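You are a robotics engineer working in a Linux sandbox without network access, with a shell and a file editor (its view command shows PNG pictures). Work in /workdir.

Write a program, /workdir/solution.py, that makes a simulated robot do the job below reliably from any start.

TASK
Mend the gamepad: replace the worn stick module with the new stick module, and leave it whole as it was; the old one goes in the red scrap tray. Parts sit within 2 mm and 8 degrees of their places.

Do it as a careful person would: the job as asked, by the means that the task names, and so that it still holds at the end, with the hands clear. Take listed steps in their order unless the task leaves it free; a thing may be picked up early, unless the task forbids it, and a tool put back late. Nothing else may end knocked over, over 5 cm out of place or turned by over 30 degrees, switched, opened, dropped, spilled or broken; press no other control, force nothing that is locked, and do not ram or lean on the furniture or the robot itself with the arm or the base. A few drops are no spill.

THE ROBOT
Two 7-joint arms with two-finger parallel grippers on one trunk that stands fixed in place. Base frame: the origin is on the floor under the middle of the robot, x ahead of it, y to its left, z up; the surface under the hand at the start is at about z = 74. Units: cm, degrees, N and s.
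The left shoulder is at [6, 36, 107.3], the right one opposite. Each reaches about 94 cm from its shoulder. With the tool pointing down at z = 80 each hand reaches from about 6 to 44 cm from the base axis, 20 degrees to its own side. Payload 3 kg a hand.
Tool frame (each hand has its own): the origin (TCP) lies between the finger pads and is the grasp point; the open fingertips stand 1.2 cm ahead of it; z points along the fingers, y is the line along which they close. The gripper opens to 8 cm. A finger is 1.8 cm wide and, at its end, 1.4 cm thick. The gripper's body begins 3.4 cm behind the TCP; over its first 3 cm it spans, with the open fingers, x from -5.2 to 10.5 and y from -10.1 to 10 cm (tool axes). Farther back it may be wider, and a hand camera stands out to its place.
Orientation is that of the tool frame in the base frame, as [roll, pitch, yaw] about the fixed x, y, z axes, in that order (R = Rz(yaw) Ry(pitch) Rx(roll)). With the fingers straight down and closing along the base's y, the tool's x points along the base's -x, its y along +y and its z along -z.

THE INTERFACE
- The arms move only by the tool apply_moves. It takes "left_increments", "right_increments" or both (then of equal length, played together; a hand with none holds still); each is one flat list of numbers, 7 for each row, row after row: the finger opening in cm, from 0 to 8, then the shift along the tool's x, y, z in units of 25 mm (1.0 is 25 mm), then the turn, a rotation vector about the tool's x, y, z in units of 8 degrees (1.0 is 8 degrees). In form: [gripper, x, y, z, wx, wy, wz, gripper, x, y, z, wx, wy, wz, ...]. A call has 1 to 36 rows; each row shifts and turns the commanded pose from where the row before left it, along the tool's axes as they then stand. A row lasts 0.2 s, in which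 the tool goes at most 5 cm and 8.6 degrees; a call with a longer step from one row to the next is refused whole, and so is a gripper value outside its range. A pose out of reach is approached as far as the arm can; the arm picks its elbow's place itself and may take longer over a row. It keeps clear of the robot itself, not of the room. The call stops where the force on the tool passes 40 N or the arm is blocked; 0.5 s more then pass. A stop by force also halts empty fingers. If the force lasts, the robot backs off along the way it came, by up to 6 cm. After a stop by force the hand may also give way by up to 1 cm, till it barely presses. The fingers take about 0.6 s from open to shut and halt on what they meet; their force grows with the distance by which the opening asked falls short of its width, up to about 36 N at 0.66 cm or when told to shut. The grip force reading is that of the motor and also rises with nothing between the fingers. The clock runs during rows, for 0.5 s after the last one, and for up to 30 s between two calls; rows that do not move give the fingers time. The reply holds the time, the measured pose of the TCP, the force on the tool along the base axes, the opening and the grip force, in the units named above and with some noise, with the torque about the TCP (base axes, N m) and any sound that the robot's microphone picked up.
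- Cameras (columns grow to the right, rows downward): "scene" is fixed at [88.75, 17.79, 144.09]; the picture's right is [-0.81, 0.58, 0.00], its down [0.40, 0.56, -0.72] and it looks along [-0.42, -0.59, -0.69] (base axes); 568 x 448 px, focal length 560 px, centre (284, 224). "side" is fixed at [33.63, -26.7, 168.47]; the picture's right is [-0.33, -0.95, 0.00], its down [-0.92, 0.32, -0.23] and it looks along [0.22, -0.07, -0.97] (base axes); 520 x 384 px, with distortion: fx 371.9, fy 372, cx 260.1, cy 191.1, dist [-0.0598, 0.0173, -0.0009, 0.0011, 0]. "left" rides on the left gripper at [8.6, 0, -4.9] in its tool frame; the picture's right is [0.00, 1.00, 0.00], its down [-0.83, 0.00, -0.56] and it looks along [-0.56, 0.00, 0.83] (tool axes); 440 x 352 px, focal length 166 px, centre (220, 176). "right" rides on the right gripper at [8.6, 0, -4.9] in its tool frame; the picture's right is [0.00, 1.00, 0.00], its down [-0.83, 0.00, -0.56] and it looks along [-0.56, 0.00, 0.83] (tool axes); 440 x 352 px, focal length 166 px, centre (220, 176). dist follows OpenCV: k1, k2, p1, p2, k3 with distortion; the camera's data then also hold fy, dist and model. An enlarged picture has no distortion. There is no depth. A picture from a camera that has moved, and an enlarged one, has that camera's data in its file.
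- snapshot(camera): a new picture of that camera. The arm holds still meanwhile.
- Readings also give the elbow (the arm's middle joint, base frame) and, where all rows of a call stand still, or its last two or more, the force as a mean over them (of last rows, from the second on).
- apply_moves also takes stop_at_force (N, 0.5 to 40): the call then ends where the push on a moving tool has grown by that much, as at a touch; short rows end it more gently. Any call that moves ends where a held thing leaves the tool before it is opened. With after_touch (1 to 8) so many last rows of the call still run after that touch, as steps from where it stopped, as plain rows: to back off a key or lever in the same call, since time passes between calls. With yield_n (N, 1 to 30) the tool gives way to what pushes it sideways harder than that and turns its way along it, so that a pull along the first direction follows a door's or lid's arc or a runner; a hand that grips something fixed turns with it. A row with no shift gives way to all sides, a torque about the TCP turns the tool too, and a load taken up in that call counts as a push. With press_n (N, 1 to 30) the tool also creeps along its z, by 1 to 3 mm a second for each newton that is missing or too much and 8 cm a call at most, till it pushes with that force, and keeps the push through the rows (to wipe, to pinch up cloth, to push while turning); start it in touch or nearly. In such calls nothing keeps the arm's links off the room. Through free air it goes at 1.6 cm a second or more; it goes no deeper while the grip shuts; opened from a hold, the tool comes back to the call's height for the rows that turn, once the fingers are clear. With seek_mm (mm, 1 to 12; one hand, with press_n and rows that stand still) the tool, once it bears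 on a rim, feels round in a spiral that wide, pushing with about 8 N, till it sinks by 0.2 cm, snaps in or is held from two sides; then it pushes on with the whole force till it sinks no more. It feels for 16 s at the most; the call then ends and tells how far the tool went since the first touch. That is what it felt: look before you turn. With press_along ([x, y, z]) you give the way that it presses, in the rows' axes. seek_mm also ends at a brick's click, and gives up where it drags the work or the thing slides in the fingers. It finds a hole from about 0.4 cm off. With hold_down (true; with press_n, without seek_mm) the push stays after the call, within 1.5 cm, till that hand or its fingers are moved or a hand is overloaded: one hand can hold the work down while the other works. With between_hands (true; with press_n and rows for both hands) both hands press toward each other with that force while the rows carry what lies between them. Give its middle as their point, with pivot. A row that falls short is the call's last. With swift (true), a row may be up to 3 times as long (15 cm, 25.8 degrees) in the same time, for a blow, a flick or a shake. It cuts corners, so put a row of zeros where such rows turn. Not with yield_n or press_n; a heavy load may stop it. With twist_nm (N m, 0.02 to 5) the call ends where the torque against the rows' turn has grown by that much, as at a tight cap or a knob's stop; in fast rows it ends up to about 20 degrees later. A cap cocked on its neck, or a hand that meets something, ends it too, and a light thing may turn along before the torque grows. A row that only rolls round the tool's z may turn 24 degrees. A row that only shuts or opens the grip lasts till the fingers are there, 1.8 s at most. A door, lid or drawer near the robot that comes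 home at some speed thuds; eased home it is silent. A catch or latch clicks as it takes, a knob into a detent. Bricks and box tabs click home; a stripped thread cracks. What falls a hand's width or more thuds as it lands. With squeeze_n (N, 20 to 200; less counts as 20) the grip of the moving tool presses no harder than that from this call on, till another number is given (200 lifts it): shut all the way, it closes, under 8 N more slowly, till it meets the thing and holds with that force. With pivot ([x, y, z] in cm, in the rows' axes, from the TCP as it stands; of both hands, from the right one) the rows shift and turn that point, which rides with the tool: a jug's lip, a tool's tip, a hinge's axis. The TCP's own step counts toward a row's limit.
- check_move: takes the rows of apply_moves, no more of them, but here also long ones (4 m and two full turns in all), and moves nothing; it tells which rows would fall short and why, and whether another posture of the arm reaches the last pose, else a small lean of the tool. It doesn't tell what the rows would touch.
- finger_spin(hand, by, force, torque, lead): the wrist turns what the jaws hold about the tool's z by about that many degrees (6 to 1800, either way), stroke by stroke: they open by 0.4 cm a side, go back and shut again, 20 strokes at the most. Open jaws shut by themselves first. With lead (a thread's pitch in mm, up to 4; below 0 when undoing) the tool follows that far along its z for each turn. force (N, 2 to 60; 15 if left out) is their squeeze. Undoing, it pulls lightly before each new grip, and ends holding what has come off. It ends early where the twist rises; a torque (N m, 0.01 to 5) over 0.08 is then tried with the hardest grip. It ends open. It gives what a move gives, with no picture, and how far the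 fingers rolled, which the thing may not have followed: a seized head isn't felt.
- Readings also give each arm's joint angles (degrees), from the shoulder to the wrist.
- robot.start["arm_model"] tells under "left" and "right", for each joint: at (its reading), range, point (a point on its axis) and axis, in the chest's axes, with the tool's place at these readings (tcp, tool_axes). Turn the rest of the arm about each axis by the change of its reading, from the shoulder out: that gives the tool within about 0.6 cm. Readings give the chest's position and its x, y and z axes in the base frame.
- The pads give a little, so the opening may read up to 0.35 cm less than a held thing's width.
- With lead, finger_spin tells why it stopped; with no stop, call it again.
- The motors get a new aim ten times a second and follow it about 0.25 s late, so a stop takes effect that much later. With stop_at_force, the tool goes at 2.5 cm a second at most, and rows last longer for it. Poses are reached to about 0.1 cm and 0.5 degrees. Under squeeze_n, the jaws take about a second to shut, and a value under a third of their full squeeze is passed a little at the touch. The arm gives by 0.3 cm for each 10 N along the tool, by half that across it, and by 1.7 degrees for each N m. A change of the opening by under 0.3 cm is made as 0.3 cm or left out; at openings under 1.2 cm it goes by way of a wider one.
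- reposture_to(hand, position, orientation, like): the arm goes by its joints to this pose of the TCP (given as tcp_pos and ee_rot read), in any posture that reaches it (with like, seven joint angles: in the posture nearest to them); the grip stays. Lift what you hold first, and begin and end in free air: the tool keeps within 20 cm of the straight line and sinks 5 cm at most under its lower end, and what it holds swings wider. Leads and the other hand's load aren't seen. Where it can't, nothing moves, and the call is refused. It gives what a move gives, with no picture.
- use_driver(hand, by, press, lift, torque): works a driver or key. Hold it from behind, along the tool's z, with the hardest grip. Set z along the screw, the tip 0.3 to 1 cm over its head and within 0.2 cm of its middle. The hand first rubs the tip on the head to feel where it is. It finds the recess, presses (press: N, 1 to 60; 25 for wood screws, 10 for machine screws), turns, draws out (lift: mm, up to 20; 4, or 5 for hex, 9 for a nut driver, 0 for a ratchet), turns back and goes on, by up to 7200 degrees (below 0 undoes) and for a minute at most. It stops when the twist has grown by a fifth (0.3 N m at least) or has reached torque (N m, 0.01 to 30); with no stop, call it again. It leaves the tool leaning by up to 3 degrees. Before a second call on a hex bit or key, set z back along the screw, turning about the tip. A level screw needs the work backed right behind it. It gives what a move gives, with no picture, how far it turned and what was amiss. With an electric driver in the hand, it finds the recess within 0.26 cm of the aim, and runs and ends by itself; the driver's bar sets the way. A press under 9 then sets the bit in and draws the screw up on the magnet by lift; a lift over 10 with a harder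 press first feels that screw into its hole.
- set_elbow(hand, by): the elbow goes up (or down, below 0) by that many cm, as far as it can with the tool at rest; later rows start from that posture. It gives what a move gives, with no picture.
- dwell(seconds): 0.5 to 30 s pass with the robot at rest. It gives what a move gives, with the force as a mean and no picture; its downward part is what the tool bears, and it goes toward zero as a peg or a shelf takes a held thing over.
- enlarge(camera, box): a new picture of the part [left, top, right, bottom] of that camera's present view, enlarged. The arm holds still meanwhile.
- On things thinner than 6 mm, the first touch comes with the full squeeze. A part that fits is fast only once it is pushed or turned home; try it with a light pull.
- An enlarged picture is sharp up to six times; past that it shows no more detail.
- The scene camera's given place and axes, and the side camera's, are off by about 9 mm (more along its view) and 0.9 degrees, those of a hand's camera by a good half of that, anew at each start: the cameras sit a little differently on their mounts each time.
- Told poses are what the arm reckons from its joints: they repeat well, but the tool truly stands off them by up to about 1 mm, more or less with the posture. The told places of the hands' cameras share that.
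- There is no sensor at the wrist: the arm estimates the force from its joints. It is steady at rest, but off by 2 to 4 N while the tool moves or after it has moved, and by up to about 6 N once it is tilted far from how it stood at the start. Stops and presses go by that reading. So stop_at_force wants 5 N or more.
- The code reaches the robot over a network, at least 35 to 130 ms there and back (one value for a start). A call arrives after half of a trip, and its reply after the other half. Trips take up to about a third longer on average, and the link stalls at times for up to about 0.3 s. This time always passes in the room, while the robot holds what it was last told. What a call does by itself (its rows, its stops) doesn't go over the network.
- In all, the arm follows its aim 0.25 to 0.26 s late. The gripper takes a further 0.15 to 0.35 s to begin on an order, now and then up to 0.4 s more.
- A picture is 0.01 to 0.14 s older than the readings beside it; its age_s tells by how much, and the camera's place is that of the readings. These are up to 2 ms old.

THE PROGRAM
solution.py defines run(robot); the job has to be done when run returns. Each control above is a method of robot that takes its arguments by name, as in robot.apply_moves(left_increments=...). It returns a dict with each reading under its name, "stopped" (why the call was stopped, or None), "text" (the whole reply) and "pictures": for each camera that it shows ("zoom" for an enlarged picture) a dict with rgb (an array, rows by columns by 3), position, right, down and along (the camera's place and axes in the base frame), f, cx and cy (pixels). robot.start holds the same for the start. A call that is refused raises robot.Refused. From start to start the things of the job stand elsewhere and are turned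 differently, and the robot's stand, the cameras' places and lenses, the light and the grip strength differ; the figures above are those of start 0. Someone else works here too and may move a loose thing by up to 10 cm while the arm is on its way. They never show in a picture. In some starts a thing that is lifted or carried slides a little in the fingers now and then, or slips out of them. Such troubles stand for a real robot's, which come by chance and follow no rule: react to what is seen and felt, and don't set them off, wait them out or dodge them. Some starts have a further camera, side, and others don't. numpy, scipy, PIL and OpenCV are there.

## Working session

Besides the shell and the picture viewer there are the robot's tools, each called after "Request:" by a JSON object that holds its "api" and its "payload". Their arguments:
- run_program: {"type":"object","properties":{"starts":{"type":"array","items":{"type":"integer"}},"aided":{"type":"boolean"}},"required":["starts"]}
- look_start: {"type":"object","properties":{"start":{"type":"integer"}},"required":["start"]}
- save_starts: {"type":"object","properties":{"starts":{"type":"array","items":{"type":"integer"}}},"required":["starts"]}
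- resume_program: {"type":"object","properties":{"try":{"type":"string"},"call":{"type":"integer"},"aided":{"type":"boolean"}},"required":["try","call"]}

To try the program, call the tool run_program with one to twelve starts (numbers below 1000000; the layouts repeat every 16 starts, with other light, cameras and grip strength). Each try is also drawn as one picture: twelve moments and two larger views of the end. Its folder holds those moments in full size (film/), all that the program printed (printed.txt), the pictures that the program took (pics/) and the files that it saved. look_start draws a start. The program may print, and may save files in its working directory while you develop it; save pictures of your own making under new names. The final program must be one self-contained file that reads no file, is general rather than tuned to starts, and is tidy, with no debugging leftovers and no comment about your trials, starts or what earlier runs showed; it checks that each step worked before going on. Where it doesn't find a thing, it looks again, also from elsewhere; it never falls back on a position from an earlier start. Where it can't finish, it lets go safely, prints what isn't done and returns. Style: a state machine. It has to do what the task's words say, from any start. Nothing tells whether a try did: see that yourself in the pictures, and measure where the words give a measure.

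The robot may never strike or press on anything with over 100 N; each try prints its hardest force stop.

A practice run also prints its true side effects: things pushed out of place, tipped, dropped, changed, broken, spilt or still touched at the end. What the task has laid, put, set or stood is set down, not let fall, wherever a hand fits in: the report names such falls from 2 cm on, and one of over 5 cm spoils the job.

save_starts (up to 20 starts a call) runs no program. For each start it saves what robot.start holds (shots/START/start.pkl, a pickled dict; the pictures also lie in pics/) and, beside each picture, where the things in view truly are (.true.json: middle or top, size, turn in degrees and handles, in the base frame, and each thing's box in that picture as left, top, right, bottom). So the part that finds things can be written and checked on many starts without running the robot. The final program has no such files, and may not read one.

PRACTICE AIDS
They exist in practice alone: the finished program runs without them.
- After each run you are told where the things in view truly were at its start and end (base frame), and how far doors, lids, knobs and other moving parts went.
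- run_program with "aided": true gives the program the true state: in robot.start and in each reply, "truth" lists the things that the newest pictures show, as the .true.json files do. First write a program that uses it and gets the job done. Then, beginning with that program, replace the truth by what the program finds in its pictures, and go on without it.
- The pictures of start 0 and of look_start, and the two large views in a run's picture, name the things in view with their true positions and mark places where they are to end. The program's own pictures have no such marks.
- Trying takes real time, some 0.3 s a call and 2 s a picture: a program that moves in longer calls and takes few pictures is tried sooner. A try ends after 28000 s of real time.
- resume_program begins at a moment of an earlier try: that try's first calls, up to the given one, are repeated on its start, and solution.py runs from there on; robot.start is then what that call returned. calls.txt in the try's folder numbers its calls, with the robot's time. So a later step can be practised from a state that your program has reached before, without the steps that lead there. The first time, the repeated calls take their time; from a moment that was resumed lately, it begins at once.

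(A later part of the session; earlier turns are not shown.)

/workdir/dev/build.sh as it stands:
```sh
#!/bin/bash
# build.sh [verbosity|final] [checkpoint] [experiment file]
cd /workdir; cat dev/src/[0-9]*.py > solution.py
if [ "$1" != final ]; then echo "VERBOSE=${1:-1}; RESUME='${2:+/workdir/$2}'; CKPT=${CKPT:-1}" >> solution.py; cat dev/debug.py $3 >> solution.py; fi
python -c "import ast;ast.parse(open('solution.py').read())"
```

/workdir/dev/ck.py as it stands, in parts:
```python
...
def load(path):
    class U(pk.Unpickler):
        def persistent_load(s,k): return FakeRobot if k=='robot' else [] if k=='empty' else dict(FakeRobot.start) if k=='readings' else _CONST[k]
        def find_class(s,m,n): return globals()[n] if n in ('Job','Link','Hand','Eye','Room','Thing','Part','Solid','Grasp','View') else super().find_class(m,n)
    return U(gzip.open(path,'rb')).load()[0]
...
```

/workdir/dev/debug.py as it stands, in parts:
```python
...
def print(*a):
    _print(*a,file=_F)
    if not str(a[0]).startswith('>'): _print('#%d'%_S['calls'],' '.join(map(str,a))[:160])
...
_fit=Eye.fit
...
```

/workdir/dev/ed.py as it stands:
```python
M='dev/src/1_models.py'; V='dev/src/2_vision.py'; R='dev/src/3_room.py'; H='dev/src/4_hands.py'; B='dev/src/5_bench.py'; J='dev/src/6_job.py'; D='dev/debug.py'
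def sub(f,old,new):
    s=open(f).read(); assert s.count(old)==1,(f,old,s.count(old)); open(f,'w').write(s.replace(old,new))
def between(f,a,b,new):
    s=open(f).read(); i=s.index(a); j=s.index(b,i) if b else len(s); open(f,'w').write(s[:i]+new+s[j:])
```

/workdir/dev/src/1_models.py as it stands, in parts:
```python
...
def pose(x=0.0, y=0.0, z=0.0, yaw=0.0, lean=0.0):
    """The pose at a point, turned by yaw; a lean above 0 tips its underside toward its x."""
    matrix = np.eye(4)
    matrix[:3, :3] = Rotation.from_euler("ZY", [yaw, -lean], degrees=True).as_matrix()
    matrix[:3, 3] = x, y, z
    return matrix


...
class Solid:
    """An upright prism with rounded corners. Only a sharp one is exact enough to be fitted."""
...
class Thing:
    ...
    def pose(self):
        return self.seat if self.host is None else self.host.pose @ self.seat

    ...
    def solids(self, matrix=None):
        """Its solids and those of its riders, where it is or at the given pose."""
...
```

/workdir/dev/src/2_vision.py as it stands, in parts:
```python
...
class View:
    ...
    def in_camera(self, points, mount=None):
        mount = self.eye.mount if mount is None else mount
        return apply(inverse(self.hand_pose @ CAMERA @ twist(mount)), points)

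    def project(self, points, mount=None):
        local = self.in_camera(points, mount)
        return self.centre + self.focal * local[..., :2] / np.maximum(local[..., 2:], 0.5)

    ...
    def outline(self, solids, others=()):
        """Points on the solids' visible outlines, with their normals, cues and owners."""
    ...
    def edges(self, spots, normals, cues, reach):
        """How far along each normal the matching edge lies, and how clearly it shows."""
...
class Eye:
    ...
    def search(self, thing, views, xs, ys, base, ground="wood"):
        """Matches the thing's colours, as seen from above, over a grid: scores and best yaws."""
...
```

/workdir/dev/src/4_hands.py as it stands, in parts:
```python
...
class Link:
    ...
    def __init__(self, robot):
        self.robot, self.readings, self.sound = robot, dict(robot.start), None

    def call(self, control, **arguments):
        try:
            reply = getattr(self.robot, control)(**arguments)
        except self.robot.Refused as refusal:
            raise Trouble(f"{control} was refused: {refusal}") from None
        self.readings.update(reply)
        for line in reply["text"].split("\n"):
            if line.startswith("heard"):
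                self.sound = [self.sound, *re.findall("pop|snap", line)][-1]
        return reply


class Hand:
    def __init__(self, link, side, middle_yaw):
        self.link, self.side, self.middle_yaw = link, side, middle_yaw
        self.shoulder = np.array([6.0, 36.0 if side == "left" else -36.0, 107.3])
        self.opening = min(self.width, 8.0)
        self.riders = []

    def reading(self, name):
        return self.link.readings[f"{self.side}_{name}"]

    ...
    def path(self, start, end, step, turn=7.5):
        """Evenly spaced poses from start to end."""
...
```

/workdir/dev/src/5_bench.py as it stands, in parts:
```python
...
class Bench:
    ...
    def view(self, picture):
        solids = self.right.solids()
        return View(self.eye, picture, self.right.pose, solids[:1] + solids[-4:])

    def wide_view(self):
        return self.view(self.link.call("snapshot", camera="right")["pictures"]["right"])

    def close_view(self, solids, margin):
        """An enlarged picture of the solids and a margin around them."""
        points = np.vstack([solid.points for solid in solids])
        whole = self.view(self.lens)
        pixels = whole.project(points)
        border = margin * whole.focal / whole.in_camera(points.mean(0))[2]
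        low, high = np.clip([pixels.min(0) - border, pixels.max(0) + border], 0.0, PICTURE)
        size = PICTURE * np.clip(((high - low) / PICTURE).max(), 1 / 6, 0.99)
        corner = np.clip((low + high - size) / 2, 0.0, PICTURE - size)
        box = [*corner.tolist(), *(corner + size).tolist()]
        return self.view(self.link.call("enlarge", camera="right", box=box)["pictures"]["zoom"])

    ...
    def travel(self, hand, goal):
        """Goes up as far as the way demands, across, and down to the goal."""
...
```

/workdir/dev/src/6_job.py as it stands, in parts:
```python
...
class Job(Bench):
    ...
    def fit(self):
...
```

View /workdir/dev/v.png

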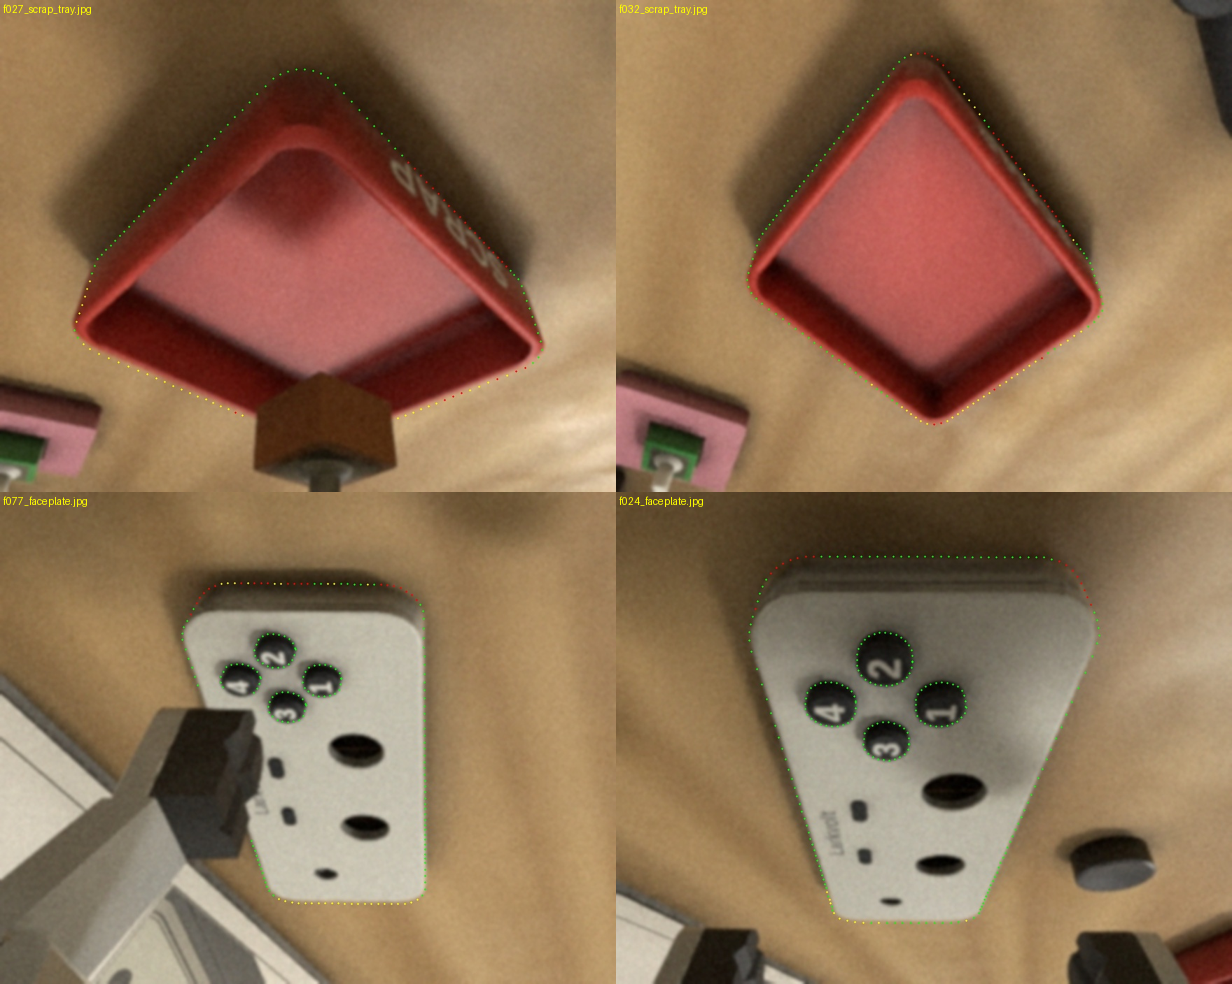

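```bash
cd /workdir && python - <<'E'
import json,glob
for s in range(0,32,2):
    t=json.load(open(glob.glob(f'shots/{s}/pics/*scene.true.json')[0]))
    t=t if isinstance(t,list) else t.get('things',t)
    for a in t:
        if 'scrap' in a['name']: print(s,{k:v for k,v in a.items() if k not in('box',)})
E
grep -h "fit scrap" runs/03[89]*/log.txt | grep -v "scrap 0.0" | cut -c1-160 | head -50
```

```text
0 {'name': 'red scrap tray', 'top': [65.8, -31.8, 74.4], 'size': [7.6, 6.6], 'yaw': 56.0}
2 {'name': 'red scrap tray', 'top': [52.0, -13.0, 74.4], 'size': [7.6, 6.6], 'yaw': 16.0}
2 {'name': 'red scrap tray', 'centre': [52.0, -13.0, 75.0], 'size': [8.5, 7.5, 2.0], 'yaw': -164.0, 'tilt': 0, 'foot_top_z': [74.0, 76.0]}
4 {'name': 'red scrap tray', 'top': [45.0, -9.5, 74.4], 'size': [7.6, 6.6], 'yaw': 90.0}
4 {'name': 'red scrap tray', 'centre': [45.0, -9.5, 75.0], 'size': [8.5, 7.5, 2.0], 'yaw': -90.0, 'tilt': 0, 'foot_top_z': [74.0, 76.0]}
6 {'name': 'red scrap tray', 'top': [53.4, -19.7, 74.4], 'size': [7.6, 6.6], 'yaw': -55.0}
6 {'name': 'red scrap tray', 'centre': [53.4, -19.7, 75.0], 'size': [8.5, 7.5, 2.0], 'yaw': 125.0, 'tilt': 0, 'foot_top_z': [74.0, 76.0]}
8 {'name': 'red scrap tray', 'top': [60.0, -9.5, 74.4], 'size': [7.6, 6.6], 'yaw': 90.0}
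8 {'name': 'red scrap tray', 'centre': [60.0, -9.5, 75.0], 'size': [8.5, 7.5, 2.0], 'yaw': -90.0, 'tilt': 0, 'foot_top_z': [74.0, 76.0]}
10 {'name': 'red scrap tray', 'top': [65.0, -14.5, 74.4], 'size': [7.6, 6.6], 'yaw': 90.0}
10 {'name': 'red scrap tray', 'centre': [65.0, -14.5, 75.0], 'size': [8.5, 7.5, 2.0], 'yaw': -90.0, 'tilt': 0, 'foot_top_z': [74.0, 76.0]}
12 {'name': 'red scrap tray', 'top': [42.9, -28.2, 74.4], 'size': [7.6, 6.6], 'yaw': -121.0}
12 {'name': 'red scrap tray', 'centre': [42.9, -28.2, 75.0], 'size': [8.5, 7.5, 2.0], 'yaw': 59.0, 'tilt': 0, 'foot_top_z': [74.0, 76.0]}
14 {'name': 'red scrap tray', 'top': [56.4, -23.2, 74.4], 'size': [7.6, 6.6], 'yaw': 159.0}
14 {'name': 'red scrap tray', 'centre': [56.4, -23.2, 75.0], 'size': [8.5, 7.5, 2.0], 'yaw': -21.0, 'tilt': 0, 'foot_top_z': [74.0, 76.0]}
16 {'name': 'red scrap tray', 'top': [65.8, -31.8, 74.4], 'size': [7.6, 6.6], 'yaw': 56.0}
18 {'name': 'red scrap tray', 'top': [52.0, -13.0, 74.4], 'size': [7.6, 6.6], 'yaw': 16.0}
18 {'name': 'red scrap tray', 'centre': [52.0, -13.0, 75.0], 'size': [8.5, 7.5, 2.0], 'yaw': -164.0, 'tilt': 0, 'foot_top_z': [74.0, 76.0]}
20 {'name': 'red scrap tray', 'top': [45.0, -9.5, 74.4], 'size': [7.6, 6.6], 'yaw': 90.0}
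20 {'name': 'red scrap tray', 'centre': [45.0, -9.5, 75.0], 'size': [8.5, 7.5, 2.0], 'yaw': -90.0, 'tilt': 0, 'foot_top_z': [74.0, 76.0]}
22 {'name': 'red scrap tray', 'top': [53.4, -19.7, 74.4], 'size': [7.6, 6.6], 'yaw': -55.0}
22 {'name': 'red scrap tray', 'centre': [53.4, -19.7, 75.0], 'size': [8.5, 7.5, 2.0], 'yaw': 125.0, 'tilt': 0, 'foot_top_z': [74.0, 76.0]}
24 {'name': 'red scrap tray', 'top': [60.0, -9.5, 74.4], 'size': [7.6, 6.6], 'yaw': 90.0}
24 {'name': 'red scrap tray', 'centre': [60.0, -9.5, 75.0], 'size': [8.5, 7.5, 2.0], 'yaw': -90.0, 'tilt': 0, 'foot_top_z': [74.0, 76.0]}
26 {'name': 'red scrap tray', 'top': [65.0, -14.5, 74.4], 'size': [7.6, 6.6], 'yaw': 90.0}
26 {'name': 'red scrap tray', 'centre': [65.0, -14.5, 75.0], 'size': [8.5, 7.5, 2.0], 'yaw': -90.0, 'tilt': 0, 'foot_top_z': [74.0, 76.0]}
28 {'name': 'red scrap tray', 'top': [42.9, -28.2, 74.4], 'size': [7.6, 6.6], 'yaw': -121.0}
28 {'name': 'red scrap tray', 'centre': [42.9, -28.2, 75.0], 'size': [8.5, 7.5, 2.0], 'yaw': 59.0, 'tilt': 0, 'foot_top_z': [74.0, 76.0]}
30 {'name': 'red scrap tray', 'top': [56.4, -23.2, 74.4], 'size': [7.6, 6.6], 'yaw': 159.0}
30 {'name': 'red scrap tray', 'centre': [56.4, -23.2, 75.0], 'size': [8.5, 7.5, 2.0], 'yaw': -21.0, 'tilt': 0, 'foot_top_z': [74.0, 76.0]}
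   f25 fit scrap tray (55.07 -9.24 74.02 y-90.0 t0.0) d [-0.42  0.07  0.  ] [ 0.  0. -0.] scrap 0.83 all 0.83 T[-0.1 -0.3] y-90.0 t0 
   f27 fit scrap tray (51.93 -12.84 74.04 y-162.2 t0.0) d [-0.2   0.24  0.  ] [ 0.   0.  -0.2] scrap 0.80 all 0.80 T[ 0.1 -0.2] y-164.0 t0 
   f27 fit scrap tray (59.45 -18.82 74.01 y-148.7 t0.0) d [-0.07 -0.55  0.  ] [0.  0.  1.3] scrap 0.62 all 0.62 T[ 0.  -0.3] y31.0 t0 
   f25 fit scrap tray (44.93 -9.23 74.01 y-90.1 t0.0) d [-0.43 -0.07  0.  ] [ 0.   0.  -0.1] scrap 0.84 all 0.84 T[ 0.1 -0.3] y-90.0 t0 
   f27 fit scrap tray (55.81 -23.93 74.00 y-127.1 t0.0) d [-0.21 -0.39  0.  ] [ 0.   0.  -1.1] scrap 0.70 all 0.70 T[ 0.2 -0.3] y-126.0 t0 
   f33 fit scrap tray (65.01 -14.27 74.04 y-89.6 t0.0) d [-0.06  0.01  0.  ] [0.  0.  0.4] scrap 0.80 all 0.80 T[-0.  -0.2] y-90.0 t0 
   f27 fit scrap tray (53.09 -14.22 74.02 y-97.4 t0.0) d [-0.42 -0.29  0.  ] [ 0.   0.  -1.4] scrap 0.59 all 0.59 T[ 0.1 -0.2] y-97.0 t0 
   f25 fit scrap tray (57.33 -22.83 74.04 y-97.6 t0.0) d [-0.42 -0.43  0.  ] [0.  0.  4.4] scrap 0.65 all 0.65 T[ 0.1 -0.2] y-97.0 t0 
   f27 fit scrap tray (56.31 -23.07 74.04 y-21.8 t0.0) d [-0.13  0.23  0.  ] [0.  0.  2.2] scrap 0.51 all 0.51 T[ 0.1 -0.1] y-21.0 t0 
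   f28 fit scrap tray (56.30 -23.08 74.04 y-21.8 t0.0) d [-0.53  0.34  0.  ] [ 0.   0.  -3.8] scrap 0.52 all 0.52 T[ 0.1 -0.1] y-21.0 t0 
   f30 fit scrap tray (72.89 -21.55 74.04 y-114.0 t0.0) d [-0.    0.05  0.  ] [ 0.  0. -0.] all 0.00 T[-16.5  -1.7] y-21.0 t0 
   f32 fit scrap tray (56.31 -23.22 74.04 y-22.2 t0.0) d [0.29 0.03 0.  ] [0.  0.  1.8] scrap 0.56 all 0.56 T[0.1 0. ] y-21.0 t0 
   f33 fit scrap tray (56.32 -23.20 74.04 y-23.1 t0.0) d [-0.    0.02  0.  ] [ 0.   0.  -0.8] scrap 0.52 all 0.52 T[ 0.1 -0. ] y-21.0 t0 
   f34 fit scrap tray (56.31 -23.20 74.04 y-23.0 t0.0) d [-0.49  0.31  0.  ] [ 0.  0. -5.] scrap 0.53 all 0.53 T[ 0.1 -0. ] y-21.0 t0 
   f38 fit scrap tray (56.32 -23.22 74.04 y-22.3 t0.0) d [ 0.39 -0.    0.  ] [0.  0.  1.7] scrap 0.57 all 0.57 T[0.1 0. ] y-21.0 t0 
   f39 fit scrap tray (56.29 -23.07 74.04 y-22.1 t0.0) d [-0.09  0.12  0.  ] [0.  0.  0.2] scrap 0.52 all 0.52 T[ 0.1 -0.1] y-21.0 t0 
   f40 fit scrap tray (56.29 -23.07 74.04 y-22.0 t0.0) d [-0.5   0.23  0.  ] [ 0.  0. -4.] scrap 0.52 all 0.52 T[ 0.1 -0.1] y-21.0 t0 
   f44 fit scrap tray (56.31 -23.23 74.04 y-22.1 t0.0) d [ 0.11 -0.06  0.  ] [0.  0.  1.9] scrap 0.60 all 0.60 T[0.1 0. ] y-21.0 t0 
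   f45 fit scrap tray (56.31 -23.12 74.04 y-22.2 t0.0) d [-0.04  0.1   0.  ] [ 0.   0.  -0.1] scrap 0.55 all 0.55 T[ 0.1 -0.1] y-21.0 t0 
   f46 fit scrap tray (56.31 -23.16 74.04 y-22.6 t0.0) d [-0.51  0.36  0.  ] [ 0.   0.  -4.6] scrap 0.47 all 0.47 T[ 0.1 -0. ] y-21.0 t0 
   f50 fit scrap tray (56.30 -23.25 74.04 y-22.1 t0.0) d [ 0.38 -0.04  0.  ] [0.  0.  1.9] scrap 0.53 all 0.53 T[0.1 0. ] y-21.0 t0 
   f51 fit scrap tray (56.23 -23.44 74.04 y-21.8 t0.0) d [ 1.05 -0.37  0.  ] [0.  0.  8.2] scrap 0.50 all 0.50 T[0.2 0.2] y-21.0 t0 
   f52 fit scrap tray (57.73 -23.07 74.04 y67.2 t0.0) d [ 0.36 -0.01  0.  ] [0.  0.  1.2] scrap 0.25 all 0.25 T[-1.3 -0.1] y-21.0 t0 
   f53 fit scrap tray (56.30 -23.12 74.04 y-22.3 t0.0) d [-0.05  0.09  0.  ] [ 0.   0.  -0.1] scrap 0.53 all 0.53 T[ 0.1 -0.1] y-21.0 t0 
   f54 fit scrap tray (56.30 -23.13 74.04 y-22.3 t0.0) d [-0.53  0.38  0.  ] [ 0.   0.  -4.3] scrap 0.52 all 0.52 T[ 0.1 -0.1] y-21.0 t0 
   f56 fit scrap tray (72.04 -22.45 74.04 y66.0 t0.0) d [-0.01  0.07  0.  ] [ 0.  0. -0.] all 0.00 T[-15.6  -0.8] y-21.0 t0 
   f57 fit scrap tray (72.43 -21.73 74.04 y66.0 t0.0) d [-0.01  0.    0.  ] [0. 0. 0.] all 0.00 T[-16.   -1.5] y-21.0 t0 
   f58 fit scrap tray (56.31 -23.29 74.04 y-22.0 t0.0) d [ 0.31 -0.03  0.  ] [0. 0. 2.] scrap 0.51 all 0.51 T[0.1 0.1] y-21.0 t0 
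   f59 fit scrap tray (57.04 -22.76 74.04 y68.2 t0.0) d [0.19 0.3  0.  ] [0.  0.  2.2] scrap 0.47 all 0.47 T[-0.6 -0.4] y-21.0 t0 
   f60 fit scrap tray (56.36 -22.49 74.04 y67.5 t0.0) d [ 0.15 -1.2   0.  ] [ 0.   0.  -4.5] scrap 0.45 all 0.45 T[ 0.  -0.7] y-21.0 t0 
   f61 fit scrap tray (56.33 -23.02 74.04 y-22.0 t0.0) d [-0.06  0.2   0.  ] [0.  0.  0.1] scrap 0.50 all 0.50 T[ 0.1 -0.2] y-21.0 t0 
   f62 fit scrap tray (56.29 -23.13 74.04 y-22.6 t0.0) d [-0.54  0.38  0.  ] [ 0.   0.  -4.6] scrap 0.52 all 0.52 T[ 0.1 -0.1] y-21.0 t0 
   f63 fit scrap tray (49.29 -8.68 74.04 y22.5 t0.0) d [0.12 3.28 0.  ] [ 0.   0.  -1.5] scrap 0.16 all 0.12 T[  7.1 -14.5] y-21.0 t0 
   f64 fit scrap tray (72.54 -22.36 74.04 y66.2 t0.0) d [ 0.01 -0.1   0.  ] [0.  0.  0.2] all 0.00 T[-16.1  -0.8] y-21.0 t0 
   f66 fit scrap tray (56.30 -23.21 74.04 y-21.9 t0.0) d [ 0.54 -0.07  0.  ] [0.  0.  2.1] scrap 0.58 all 0.58 T[0.1 0. ] y-21.0 t0 
   f67 fit scrap tray (56.31 -23.14 74.04 y-22.6 t0.0) d [-0.02  0.07  0.  ] [ 0.   0.  -0.8] scrap 0.57 all 0.57 T[ 0.1 -0.1] y-21.0 t0 
   f31 fit scrap tray (44.87 -9.39 74.00 y-89.8 t0.0) d [-0.27  0.21  0.  ] [0.  0.  0.2] scrap 0.91 all 0.91 T[ 0.1 -0.1] y-90.0 t0 
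   f26 fit scrap tray (53.30 -19.59 74.03 y-54.0 t0.0) d [-0.08  0.02  0.  ] [0. 0. 0.] scrap 0.82 all 0.82 T[ 0.1 -0.1] y125.0 t0 
   f28 fit scrap tray (57.44 -15.27 74.00 y-88.2 t0.0) d [-0.42 -0.18  0.  ] [ 0.   0.  -4.2] scrap 0.91 all 0.91 T[-0.  -0.1] y-88.0 t0 
   f29 fit scrap tray (60.04 -9.29 74.04 y-90.5 t0.0) d [-0.37 -0.3   0.  ] [ 0.   0.  -0.5] scrap 0.60 all 0.60 T[-0.  -0.2] y-90.0 t0 
   f40 fit scrap tray (48.17 -21.21 74.04 y-85.3 t0.0) d [ 0.52 -0.22  0.  ] [ 0.   0.  -1.3] scrap 0.77 all 0.77 T[ 0.  -0.1] y93.0 t0 
```

```bash
cd /workdir && cut -c1-220 runs/039_start11/log.txt | sed -n '/take_off worn/,$p' | head -50; echo ======; cut -c1-220 runs/039_start15/log.txt | sed -n '/take_off worn/,/take_up new/p'
```

```text
> take_off worn module #199 t317 elb 18
   f26 fit gamepad (54.85 -31.32 74.02 y-91.9 t0.0) d [-0.02 -0.    0.  ] [0. 0. 0.] old m 0.73 worn  0.39 gamep 0.88 all 0.77 T[-0.1  0. ] y-92.0 t0 
   #215 l [45.44, -27.97, 77.59] [179.3, 26.7, 116.7] F [-0.3, -0.6, 1.5] w 8.01 E [ 22  11 120]  {} stopped in row 16 (left hand): TOUCH
   #216 l [45.47, -28.02, 77.44] [177.7, 27.5, 116.9] F [-9.0, 8.0, 26.7] w 7.96 E [ 22  10 120]  {'press_n': 26.0} heard: pop
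   #217 r [53.94, -29.36, 79.76] [-179.8, 20.1, -51.7] F [-0.4, 1.4, -0.5] w 0.0 E [ 26 -34 133]  {} stopped in row 10 (right hand): the held thing left the tool
> scrap worn module #225 t364 elb 18
   f27 fit scrap tray (53.09 -14.22 74.02 y-97.4 t0.0) d [-0.42 -0.29  0.  ] [ 0.   0.  -1.4] scrap 0.59 all 0.59 T[ 0.1 -0.2] y-97.0 t0 
scrap: the worn module is no longer in the fingers
> recover worn module #229 t368 elb 18
> choose worn module #231 t372 elb 18
   f28 fit worn module (57.41 13.47 74.02 y-113.1 t0.0) d [-0.13 -0.12  0.  ] [0.  0.  0.9] worn  0.26 all 0.26 T[ -3.4 -42.9] y-92.0 t0 
   f29 fit worn module (50.00 12.19 74.02 y-132.2 t0.0) d [ 0.79 -0.06  0.  ] [ 0.   0.  -0.2] worn  0.13 all 0.13 T[  4.  -41.6] y-92.0 t0 
   f30 fit worn module (59.73 -18.77 74.02 y-132.0 t0.0) d [ 0.01 -0.14  0.  ] [0. 0. 0.] worn  0.00 all 0.00 T[ -5.7 -10.6] y-92.0 t0 
   f31 fit worn module (57.11 13.27 74.02 y-115.2 t0.0) d [-0.14 -0.42  0.  ] [ 0.   0.  -1.2] worn  0.24 all 0.24 T[ -3.1 -42.7] y-92.0 t0 
   f32 fit worn module (49.81 11.80 74.02 y-40.6 t0.0) d [ 0.05 -0.64  0.  ] [0.  0.  1.4] worn  0.11 all 0.11 T[  4.2 -41.2] y-92.0 t0 
   f33 fit worn module (42.04 12.27 74.02 y-133.9 t0.0) d [ 0.02 -0.32  0.  ] [0.  0.  4.1] worn  0.11 all 0.11 T[ 12.  -41.7] y-92.0 t0 
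   f34 fit worn module (57.53 13.01 74.02 y-93.0 t0.0) d [0.03 0.21 0.  ] [ 0.  0. 15.] worn  0.25 all 0.25 T[ -3.5 -42.4] y-92.0 t0 
   f35 fit worn module (49.76 12.23 74.02 y-132.0 t0.0) d [0.63 0.06 0.  ] [ 0.  0. -0.] worn  0.11 all 0.11 T[  4.2 -41.6] y-92.0 t0 
   f36 fit worn module (44.79 12.36 74.02 y-40.8 t0.0) d [ 0.22 -0.31  0.  ] [0.  0.  1.2] worn  0.13 all 0.13 T[  9.2 -41.8] y-92.0 t0 
choose: the worn module is nowhere to be seen
> recover worn module #249 t387 elb 18
> choose worn module #249 t387 elb 18
   f37 fit worn module (57.24 13.40 74.02 y-118.1 t0.0) d [ 0.04 -0.09  0.  ] [ 0.   0.  -4.1] worn  0.25 all 0.25 T[ -3.2 -42.8] y-92.0 t0 
   f38 fit worn module (49.36 12.42 74.02 y-42.0 t0.0) d [ 0.08 -0.36  0.  ] [0. 0. 0.] worn  0.10 all 0.10 T[  4.6 -41.8] y-92.0 t0 
   f39 fit worn module (47.85 12.34 74.02 y-136.8 t0.0) d [0.09 0.27 0.  ] [0.  0.  1.2] worn  0.13 all 0.13 T[  6.1 -41.7] y-92.0 t0 
   f40 fit worn module (57.16 13.15 74.02 y-119.2 t0.0) d [ 0.01 -0.45  0.  ] [ 0.   0.  -5.2] worn  0.20 all 0.20 T[ -3.2 -42.5] y-92.0 t0 
   f41 fit worn module (50.54 11.98 74.02 y-42.4 t0.0) d [ 0.32 -0.2   0.  ] [ 0.   0.  -0.4] worn  0.12 all 0.12 T[  3.5 -41.4] y-92.0 t0 
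   f42 fit worn module (44.94 12.26 74.02 y-122.2 t0.0) d [0.03 0.38 0.  ] [ 0.   0.  -8.2] worn  0.08 all 0.08 T[  9.1 -41.7] y-92.0 t0 
   f43 fit worn module (57.63 13.05 74.02 y-92.0 t0.0) d [0.1 0.2 0. ] [ 0.  0. 16.] worn  0.26 all 0.26 T[ -3.6 -42.5] y-92.0 t0 
   f44 fit worn module (51.06 12.55 74.02 y-40.4 t0.0) d [0.5  0.07 0.  ] [0.  0.  1.6] worn  0.08 all 0.08 T[  2.9 -42. ] y-92.0 t0 
   f45 fit worn module (44.60 12.30 74.02 y-129.9 t0.0) d [0.6  0.13 0.  ] [0.  0.  2.1] worn  0.14 all 0.14 T[  9.4 -41.7] y-92.0 t0 
choose: the worn module is nowhere to be seen
> recover worn module #266 t400 elb 18
> choose worn module #266 t400 elb 18
   f46 fit worn module (57.21 13.38 74.02 y-25.3 t0.0) d [-0.21  0.09  0.  ] [ 0.   0.  -1.3] worn  0.29 all 0.29 T[ -3.2 -42.8] y-92.0 t0 
   f47 fit worn module (49.23 12.17 74.02 y-42.9 t0.0) d [0.67 0.2  0.  ] [ 0.   0.  -0.9] worn  0.09 all 0.09 T[  4.8 -41.6] y-92.0 t0 
   f48 fit worn module (44.71 13.34 74.02 y-68.8 t0.0) d [-0.75 -0.39  0.  ] [ 0.   0.  -2.8] worn  0.07 all 0.07 T[  9.3 -42.7] y-92.0 t0 
   f49 fit worn module (57.39 12.97 74.02 y-106.0 t0.0) d [ 0.1  -0.23  0.  ] [0. 0. 8.] worn  0.26 all 0.26 T[ -3.4 -42.4] y-92.0 t0 
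   f50 fit worn module (51.35 12.07 74.02 y-44.3 t0.0) d [0.46 0.06 0.  ] [ 0.   0.  -2.3] worn  0.10 all 0.10 T[  2.6 -41.5] y-92.0 t0 
   f51 fit worn module (42.56 12.37 74.02 y-43.6 t0.0) d [-0.16  0.21  0.  ] [0.  0.  4.4] worn  0.10 all 0.10 T[ 11.4 -41.8] y-92.0 t0 
   f52 fit worn module (57.62 13.02 74.02 y-94.5 t0.0) d [0.05 0.14 0.  ] [ 0.   0.  13.5] worn  0.21 all 0.21 T[ -3.6 -42.4] y-92.0 t0 
   f53 fit worn module (50.92 12.42 74.02 y-130.9 t0.0) d [-0.13  0.62  0.  ] [0.  0.  1.1] worn  0.09 all 0.09 T[  3.1 -41.8] y-92.0 t0 
   f54 fit worn module (45.20 12.37 74.02 y-42.3 t0.0) d [ 0.54 -0.01  0.  ] [ 0.   0.  -0.3] worn  0.09 all 0.09 T[  8.8 -41.8] y-92.0 t0 
choose: the worn module is nowhere to be seen
> recover worn module #281 t410 elb 18
> choose worn module #281 t410 elb 18
   f55 fit worn module (57.28 13.45 74.02 y-114.2 t0.0) d [-0.1  -0.15  0.  ] [ 0.   0.  -0.2] worn  0.28 all 0.28 T[ -3.3 -42.9] y-92.0 t0 
   f56 fit worn module (48.51 12.30 74.02 y-47.6 t0.0) d [0.5  0.05 0.  ] [0.  0.  0.4] worn  0.10 all 0.10 T[  5.5 -41.7] y-92.0 t0 
   f57 fit worn module (47.79 12.37 74.02 y-141.4 t0.0) d [0.04 0.28 0.  ] [ 0.   0.  -3.4] worn  0.11 all 0.11 T[  6.2 -41.8] y-92.0 t0 
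   f58 fit worn module (57.42 13.19 74.02 y-106.6 t0.0) d [ 0.05 -0.18  0.  ] [0.  0.  7.4] worn  0.27 all 0.27 T[ -3.4 -42.6] y-92.0 t0 
======
> take_off worn module #198 t325 elb 16
   f26 fit gamepad (52.98 -32.96 74.00 y-92.3 t0.0) d [0.02 0.04 0.  ] [ 0.   0.  -0.1] old m 0.75 worn  0.47 gamep 0.88 all 0.78 T[ 0.1 -0. ] y-93.0 t0 
   #215 l [43.54, -29.55, 77.55] [179.5, 26.9, 116.4] F [-3.1, -0.4, -0.9] w 7.99 E [ 22  11 119]  {} stopped in row 14 (left hand): TOUCH
   #216 l [43.57, -29.62, 77.4] [177.5, 27.3, 116.4] F [-10.6, 9.2, 26.1] w 7.96 E [ 22  10 119]  {'press_n': 26.0} heard: pop
> scrap worn module #226 t375 elb 16
   #228 r [47.07, -17.05, 80.82] [179.8, 19.9, -72.1] F [-1.0, -0.6, -1.1] w 0.0 E [ 22 -32 135]  {} stopped in row 8 (right hand): the held thing left the tool
scrap: the right hand was stopped: stopped in row 8 (right hand): the held thing left the tool; the commanded pose is now the measured one
> recover worn module #228 t378 elb 16
> choose worn module #231 t384 elb 16
   f27 fit worn module (46.80 13.43 74.00 y-116.7 t0.0) d [-0.09 -0.19  0.  ] [ 0.   0.  -2.7] worn  0.26 all 0.26 T[  1.2 -33.8] y-111.0 t0 
   f28 fit worn module (39.72 12.22 74.00 y-130.0 t0.0) d [0.57 0.09 0.  ] [0. 0. 2.] worn  0.13 all 0.13 T[  8.3 -32.6] y-111.0 t0 
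   f29 fit worn module (47.84 -20.39 74.00 y-109.8 t0.0) d [-0.01 -0.    0.  ] [ 0.   0.  -1.8] worn  0.75 all 0.75 T[ 0.2 -0. ] y-111.0 t0 
> take_up worn module #239 t391 elb 16
   f30 fit worn module (47.86 -20.33 74.00 y-110.1 t0.0) d [-0.06  0.01  0.  ] [ 0.   0.  -0.3] worn  0.94 all 0.94 T[ 0.1 -0.1] y-111.0 t0 
> scrap worn module #252 t411 elb 16
   f31 fit scrap tray (44.87 -9.39 74.00 y-89.8 t0.0) d [-0.27  0.21  0.  ] [0.  0.  0.2] scrap 0.91 all 0.91 T[ 0.1 -0.1] y-90.0 t0 
> choose worn module #260 t424 elb 16
> take_up new module #265 t430 elb 16
```

```bash
cd /workdir && for s in 9 10; do cut -c1-230 runs/039_start$s/log.txt | sed -n '/> calibrate/,/> choose/p' | head -24; echo; done; sed -n 17,45p runs/039_start10/calls.txt | cut -c1-170
```

```text
> calibrate  #18 t32 elb 27
   f1 fit gamepad (56.61 -44.39 74.03 y-79.6 t0.0) d [ 0.37 -0.14  0.  ] [ 0.   0.  -1.6] gamep 0.96 direc 1.00 facep 1.00 left  1.00 right 0.94 all 0.98 T[-0.9  0.4] y-80.0 t0 [ 0.02 -0.09  0.55 -0.04 -0.22 -0.16]
   f2 fit gamepad (55.62 -44.05 74.03 y-79.6 t0.0) d [-0.52 -0.91  0.  ] [0. 0. 0.] gamep 0.95 direc 1.00 facep 1.00 left  1.00 right 0.96 all 0.99 T[0. 0.] y-80.0 t0 [ 0.33 -0.82  0.03  0.12 -0.14 -0.14]
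   f3 fit gamepad (55.62 -44.05 74.03 y-79.6 t0.0) d [0. 0. 0.] [0.  0.  0.1] gamep 0.95 direc 0.99 facep 1.00 left  1.00 right 1.00 all 0.99 T[0. 0.] y-80.0 t0 [ 0.25 -0.79  0.03  0.17  0.01 -0.15]
   f4 fit gamepad (55.61 -44.07 74.03 y-79.0 t0.0) d [ 0.02 -0.01  0.  ] [0.  0.  0.5] gamep 0.95 direc 0.98 facep 1.00 left  1.00 right 0.98 all 0.99 T[0.1 0.1] y-80.0 t0 [ 0.38 -0.74  0.07  0.31  0.02 -0.74]
   f5 fit gamepad (55.62 -44.06 74.03 y-79.4 t0.0) d [-0.01  0.01  0.  ] [ 0.   0.  -0.4] gamep 0.95 direc 0.99 facep 1.00 left  1.00 right 0.99 all 0.99 T[0. 0.] y-80.0 t0 [ 0.36 -0.77  0.06  0.23 -0.1  -0.38]
   f6 fit gamepad (55.63 -44.05 74.03 y-79.9 t0.0) d [-0.01  0.01  0.  ] [ 0.   0.  -0.4] gamep 0.92 direc 0.99 facep 0.96 left  0.94 right 0.92 all 0.95 T[0. 0.] y-80.0 t0 [ 0.37 -0.78  0.07  0.21 -0.31  0.01]
calibrate: the views of the pad do not agree
> recover  #38 t59 elb 26
> survey  #43 t70 elb 26
> feel_table  #50 t77 elb 26
   #59 r [42.19, -38.02, 75.24] [-180.0, 0.0, -180.0] F [0.1, -2.4, 1.1] w 0.0 E [ 24 -37 134]  {} stopped in row 12 (right hand): TOUCH
> calibrate  #60 t100 elb 26
   f7 fit gamepad (56.64 -44.41 74.04 y-79.7 t0.0) d [ 0.4  -0.11  0.  ] [ 0.   0.  -1.7] gamep 0.97 direc 0.97 facep 1.00 left  1.00 right 0.97 all 0.99 T[-1.   0.4] y-80.0 t0 [ 0.03 -0.09  0.53 -0.13 -0.3  -0.22]
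   f8 fit gamepad (55.68 -43.98 74.04 y-79.7 t0.0) d [-0.6  -0.87  0.  ] [0.  0.  0.1] gamep 0.95 direc 0.97 facep 1.00 left  1.00 right 0.98 all 0.98 T[-0.  -0.1] y-80.0 t0 [ 0.42 -0.81  0.03  0.02 -0.23 -0.22]
   f9 fit gamepad (55.67 -44.01 74.04 y-78.7 t0.0) d [ 0.03 -0.02  0.  ] [0.  0.  0.9] gamep 0.95 direc 0.97 facep 1.00 left  1.00 right 1.00 all 0.99 T[-0.  0.] y-80.0 t0 [-0.15 -0.9  -0.01 -0.12  1.01 -0.54]
   f10 fit gamepad (55.66 -44.05 74.04 y-78.0 t0.0) d [ 0.03 -0.02  0.  ] [0.  0.  0.8] gamep 0.96 direc 0.98 facep 1.00 left  1.00 right 0.99 all 0.99 T[0.  0.1] y-80.0 t0 [ 0.05 -0.86  0.02  0.01  1.   -1.43]
   f11 fit gamepad (55.64 -44.07 74.04 y-77.6 t0.0) d [ 0.02 -0.02  0.  ] [0.  0.  0.3] gamep 0.94 direc 0.98 facep 1.00 left  1.00 right 0.99 all 0.99 T[0.  0.1] y-80.0 t0 [ 0.09 -0.84  0.03  0.08  1.08 -1.77]
   f12 fit gamepad (55.63 -44.05 74.04 y-78.2 t0.0) d [-0.02 -0.01  0.  ] [ 0.   0.  -0.5] gamep 0.93 direc 0.99 facep 1.00 left  1.00 right 1.00 all 0.98 T[0.  0.1] y-80.0 t0 [ 0.16 -0.78  0.04  0.18  0.75 -1.36]
> choose  #79 t127 elb 26

> calibrate  #16 t29 elb 23
   f1 fit gamepad (69.30 -40.32 74.06 y-20.6 t0.0) d [ 0.38 -0.21  0.  ] [ 0.   0.  -2.6] gamep 0.95 direc 0.91 facep 1.00 left  1.00 right 1.00 all 0.98 T[ 0.4 -0.1] y-21.0 t0 [ 0.02  0.05 -0.43 -0.32 -0.34 -0.24]
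   f2 fit gamepad (69.75 -40.38 74.06 y-20.6 t0.0) d [0.45 0.1  0.  ] [ 0.  0. -0.] gamep 0.93 direc 0.93 facep 0.99 left  1.00 right 1.00 all 0.97 T[-0. -0.] y-21.0 t0 [-0.12  0.6  -0.15 -0.03 -0.24 -0.14]
   f3 fit gamepad (69.72 -40.40 74.06 y-20.9 t0.0) d [-0.02 -0.03  0.  ] [ 0.   0.  -0.4] gamep 0.84 direc 0.97 facep 1.00 left  0.99 right 1.00 all 0.96 T[-0. -0.] y-21.0 t0 [-0.48  0.33 -0.27 -0.49  0.14  0.47]
   f4 fit gamepad (69.71 -40.40 74.06 y-21.1 t0.0) d [-0.   -0.01  0.  ] [ 0.   0.  -0.2] gamep 0.94 direc 0.94 facep 0.97 left  0.98 right 0.99 all 0.96 T[ 0. -0.] y-21.0 t0 [-0.3   0.67 -0.14  0.17 -0.18  0.45]
   f5 fit gamepad (69.72 -40.42 74.06 y-21.2 t0.0) d [ 0.02 -0.02  0.  ] [ 0.   0.  -0.1] gamep 0.82 direc 0.96 facep 0.97 left  1.00 right 0.99 all 0.95 T[-0. -0.] y-21.0 t0 [-0.25  0.63 -0.17  0.09 -0.31  0.47]
   f6 fit gamepad (69.74 -40.43 74.06 y-20.9 t0.0) d [0.01 0.   0.  ] [0.  0.  0.3] gamep 0.85 direc 0.93 facep 0.96 left  1.00 right 0.98 all 0.94 T[-0. -0.] y-21.0 t0 [-0.29  0.61 -0.16  0.06 -0.14  0.25]
calibrate: the views of the pad do not agree
> recover  #37 t57 elb 20
> survey  #42 t68 elb 20
> feel_table  #48 t74 elb 20
   #53 r [59.54, -30.52, 75.24] [-179.9, 0.0, -179.9] F [-0.6, -0.6, 0.0] w 0.0 E [ 30 -33 129]  {} stopped in row 13 (right hand): TOUCH
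> calibrate  #54 t89 elb 20
   f7 fit gamepad (69.29 -40.37 74.04 y-20.6 t0.0) d [ 0.39 -0.27  0.  ] [ 0.   0.  -2.6] gamep 0.95 direc 0.91 facep 0.99 left  1.00 right 1.00 all 0.98 T[ 0.4 -0.1] y-21.0 t0 [ 0.02  0.04 -0.39 -0.19 -0.35 -0.25]
   f8 fit gamepad (69.74 -40.45 74.04 y-20.5 t0.0) d [0.45 0.08 0.  ] [0. 0. 0.] gamep 0.96 direc 0.94 facep 0.99 left  1.00 right 1.00 all 0.98 T[-0.  0.] y-21.0 t0 [-0.16  0.57 -0.12  0.04 -0.22 -0.13]
   f9 fit gamepad (69.73 -40.45 74.04 y-20.6 t0.0) d [-0.01 -0.    0.  ] [ 0.  0. -0.] gamep 0.89 direc 0.94 facep 1.00 left  1.00 right 1.00 all 0.97 T[-0.  0.] y-21.0 t0 [-0.24  0.43 -0.18 -0.19 -0.09 -0.06]
   f10 fit gamepad (69.72 -40.45 74.04 y-20.6 t0.0) d [-0.01  0.    0.  ] [ 0.  0. -0.] gamep 0.96 direc 0.96 facep 1.00 left  1.00 right 1.00 all 0.99 T[-0.  0.] y-21.0 t0 [-0.27  0.59 -0.14  0.09 -0.02 -0.04]
   f11 fit gamepad (69.72 -40.45 74.04 y-20.6 t0.0) d [0. 0. 0.] [ 0.  0. -0.] gamep 0.91 direc 0.97 facep 0.99 left  1.00 right 1.00 all 0.98 T[-0.  0.] y-21.0 t0 [-0.26  0.6  -0.16  0.09 -0.04 -0.03]
   f12 fit gamepad (69.73 -40.43 74.04 y-20.1 t0.0) d [-0.    0.02  0.  ] [0.  0.  0.5] gamep 0.93 direc 0.93 facep 0.99 left  0.99 right 1.00 all 0.98 T[-0.  0.] y-21.0 t0 [-0.33  0.62 -0.13  0.12  0.3  -0.42]
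> choose  #74 t117 elb 20

17 33.4 s apply_moves
18 34.6 s apply_moves
19 36.7 s apply_moves
20 36.8 s enlarge
21 39.5 s apply_moves
22 39.6 s enlarge
23 42.5 s apply_moves
24 43.7 s reposture_to
25 44.7 s apply_moves
26 44.8 s enlarge
27 46.7 s apply_moves
28 47.9 s apply_moves
29 48.0 s enlarge
30 50.3 s apply_moves
31 51.3 s reposture_to
32 52.2 s apply_moves
33 52.3 s enlarge
34 53.6 s apply_moves
35 55.9 s apply_moves
36 57.1 s reposture_to
37 57.2 s enlarge
38 59.2 s reposture_to
39 60.4 s apply_moves
40 62.8 s apply_moves
41 65.2 s apply_moves
42 68.0 s apply_moves
43 69.2 s apply_moves
44 69.3 s snapshot
45 71.5 s apply_moves
```

```bash
cd /workdir && cat > dev/t10.py <<'E'
exec(open('/workdir/dev/ck.py').read())
import json,re
from scipy.optimize import minimize
from PIL import Image
data=[]
for d in ['runs/039_start14','runs/039_start8','runs/039_start11','runs/039_start13','runs/038_start3','runs/039_start7']:
    log=open(d+'/log.txt').read()
    n=int(re.search(r'> scrap worn module #(\d+)',log).group(1))
    job=load(d+'/ck_%03d.pkl'%n)
    calls=[l.split() for l in open(d+'/calls.txt')]
    k=next(int(c[0]) for c in calls if c[0].isdigit() and int(c[0])>n and c[3]=='enlarge')
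    print(d,n,k,[os.path.basename(f) for f in sorted(glob.glob(d+'/pics/*'))][60:64])
    break
E
python dev/t10.py; head -c 600 $(ls runs/039_start14/pics/*.json | sed -n 30p); grep -n "enlarge" runs/039_start14/calls.txt | sed -n 20,30p
```

```text
runs/039_start14 237 241 ['226_zoom.json', '226_zoom.png', '233_zoom.json', '233_zoom.png']
{"position": [51.99, -48.97, 82.9], "right": [-0.9629, 0.2697, -0.0054], "down": [0.1531, 0.5625, 0.8126], "along": [0.2222, 0.7816, -0.5829], "f": 230.4, "cx": 135.1, "cy": 239.9, "age_s": 0.039}198:198 313.8 s enlarge
206:206 326.1 s enlarge
215:215 339.9 s enlarge
241:241 382.5 s enlarge
244:244 383.7 s enlarge
245:245 383.9 s enlarge
246:246 384.0 s enlarge
249:249 386.0 s enlarge
253:253 390.6 s enlarge
256:256 391.9 s enlarge
257:257 392.0 s enlarge
```

```bash
cd /workdir && python - <<'E'
exec(open('dev/ed.py').read())
sub(H,'''        self.robot, self.readings, self.sound = robot, dict(robot.start), None
''','''        self.robot, self.readings, self.sound = robot, dict(robot.start), None
        self.still = False
''')
sub(H,'''        self.readings.update(reply)
''','''        self.readings.update(reply)
        self.still = False
''')
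sub(H,'''        return reply


class Hand:''','''        return reply

    def picture(self, control, **arguments):
        """A picture of the right hand's camera, taken once the arm has come to rest."""
        if not self.still:
            self.call("dwell", seconds=0.5)
        pictures = self.call(control, camera="right", **arguments)["pictures"]
        self.still = True
        return pictures["zoom" if control == "enlarge" else "right"]


class Hand:''')
sub(B,'''self.view(self.link.call("snapshot", camera="right")["pictures"]["right"])''','''self.view(self.link.picture("snapshot"))''')
sub(B,'''self.view(self.link.call("enlarge", camera="right", box=box)["pictures"]["zoom"])''','''self.view(self.link.picture("enlarge", box=box))''')
E
cat > dev/exp/e20.py <<'E'
def experiment(job):
    from scipy.optimize import minimize
    hand=job.right; views=[]; t=job.tray
    for h,yaw in ((12,0),(12,70),(8,110),(8,30)):
        job.travel(hand,pose(*t.pose[:2,3],job.table+h,yaw)@pose(3.0))
        views.append(job.close_view(t.solids(),1.5))
    def cost(p):
        t.shape=[Solid("red",p[:2],p[2],0.0,p[3],bevel=max(p[4],0.001))]
        T,s=_fit(job.eye,t,views); c=[]
        for v in views:
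            P,N,C,O=v.outline(t.solids(T)); sp=v.project(P); sc=v.focal/v.in_camera(P)[:,2]
            sh,cl=v.edges(sp,N,C,0.3*sc.mean()); c.append(np.minimum(np.abs(sh/sc),0.15).mean())
        return np.mean(c)
    p0=np.array([4.24,3.75,.81,2.0,.08]); print('c0',cost(p0))
    r=minimize(cost,p0,method='Nelder-Mead',options=dict(maxfev=150,initial_simplex=np.vstack([p0,p0-np.eye(5)*.08])))
    print('best',r.x,r.fun); cost(r.x)
    for v in views: print(job.eye.fit(t,[v])[1]['all'])
E
dev/build.sh 1 runs/039_start14/ck_042.pkl dev/exp/e20.py
```

```text
(no output)
```

Request:
{"api": "resume_program", "payload": {"try": "039_start14", "call": 42, "aided": true}}

```text
start 14: the program ran to its end; ended at 85 s after 17 calls; force stops 0; side effects: none; picture: runs/040_start14/film.png
truly, at the start (base frame, cm): gamepad shell middle [72.4, -28.4, 75.9], turned -89.0 degrees; stick module middle [63.0, -12.0, 76.0], turned -93.0 degrees; faceplate middle [74.4, -28.4, 76.8], turned -89.0 degrees; thumb cap middle [73.4, -26.5, 78.1], turned -89.0 degrees; thumb cap middle [73.5, -30.3, 78.1], turned -89.0 degrees; direction disc middle [74.9, -23.6, 77.7], turned -89.0 degrees; red scrap tray top [56.4, -23.2, 74.4], turned 159.0 degrees; blue lead middle [46.2, 0.0, 74.3]; orange lead middle [46.2, 11.0, 74.3]; blue plug middle [57.4, 2.4, 74.6], turned -90.0 degrees; orange plug middle [57.4, 8.6, 74.5], turned -90.0 degrees; blue plug middle [57.4, -2.4, 74.6], turned -90.0 degrees; orange plug middle [57.4, 13.4, 74.5], turned -90.0 degrees; green lead middle [46.2, 22.0, 74.3]; green plug middle [57.7, 19.6, 74.6], turned -90.0 degrees; red scrap tray middle [56.4, -23.2, 75.0], turned -21.0 degrees
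truly, at the end (base frame, cm): gamepad shell middle [72.4, -28.4, 75.9], turned -89.0 degrees; stick module middle [63.0, -12.0, 76.0], turned -93.0 degrees; faceplate middle [74.4, -28.4, 76.8], turned -89.0 degrees; thumb cap middle [73.4, -26.5, 78.1], turned -89.0 degrees; thumb cap middle [73.5, -30.3, 78.1], turned -89.0 degrees; direction disc middle [74.9, -23.6, 77.7], turned -89.0 degrees; red scrap tray top [56.4, -23.2, 74.4], turned 159.0 degrees; red scrap tray middle [56.4, -23.2, 75.0], turned -21.0 degrees; pink parts holder middle [63.0, -12.0, 74.5], turned -93.0 degrees; blue plug middle [57.4, -2.4, 74.6], turned -90.0 degrees; blue plug middle [57.4, 2.4, 74.6], turned -90.0 degrees; blue lead middle [46.2, 0.0, 74.3]; orange plug middle [57.4, 8.6, 74.5], turned -90.0 degrees; gamepad leaflet middle [92.3, -31.8, 87.3], turned -88.0 degrees; orange lead middle [46.2, 11.0, 74.3]; orange plug middle [57.4, 13.4, 74.5], turned -90.0 degrees
#59 c0 0.05611424410799429
#59 best [4.14 3.63 0.89 1.99 0.05] 0.03935580826016262
#59 0.8266666666666667
#59 0.84
#59 0.9533333333333334
#59 0.88
```

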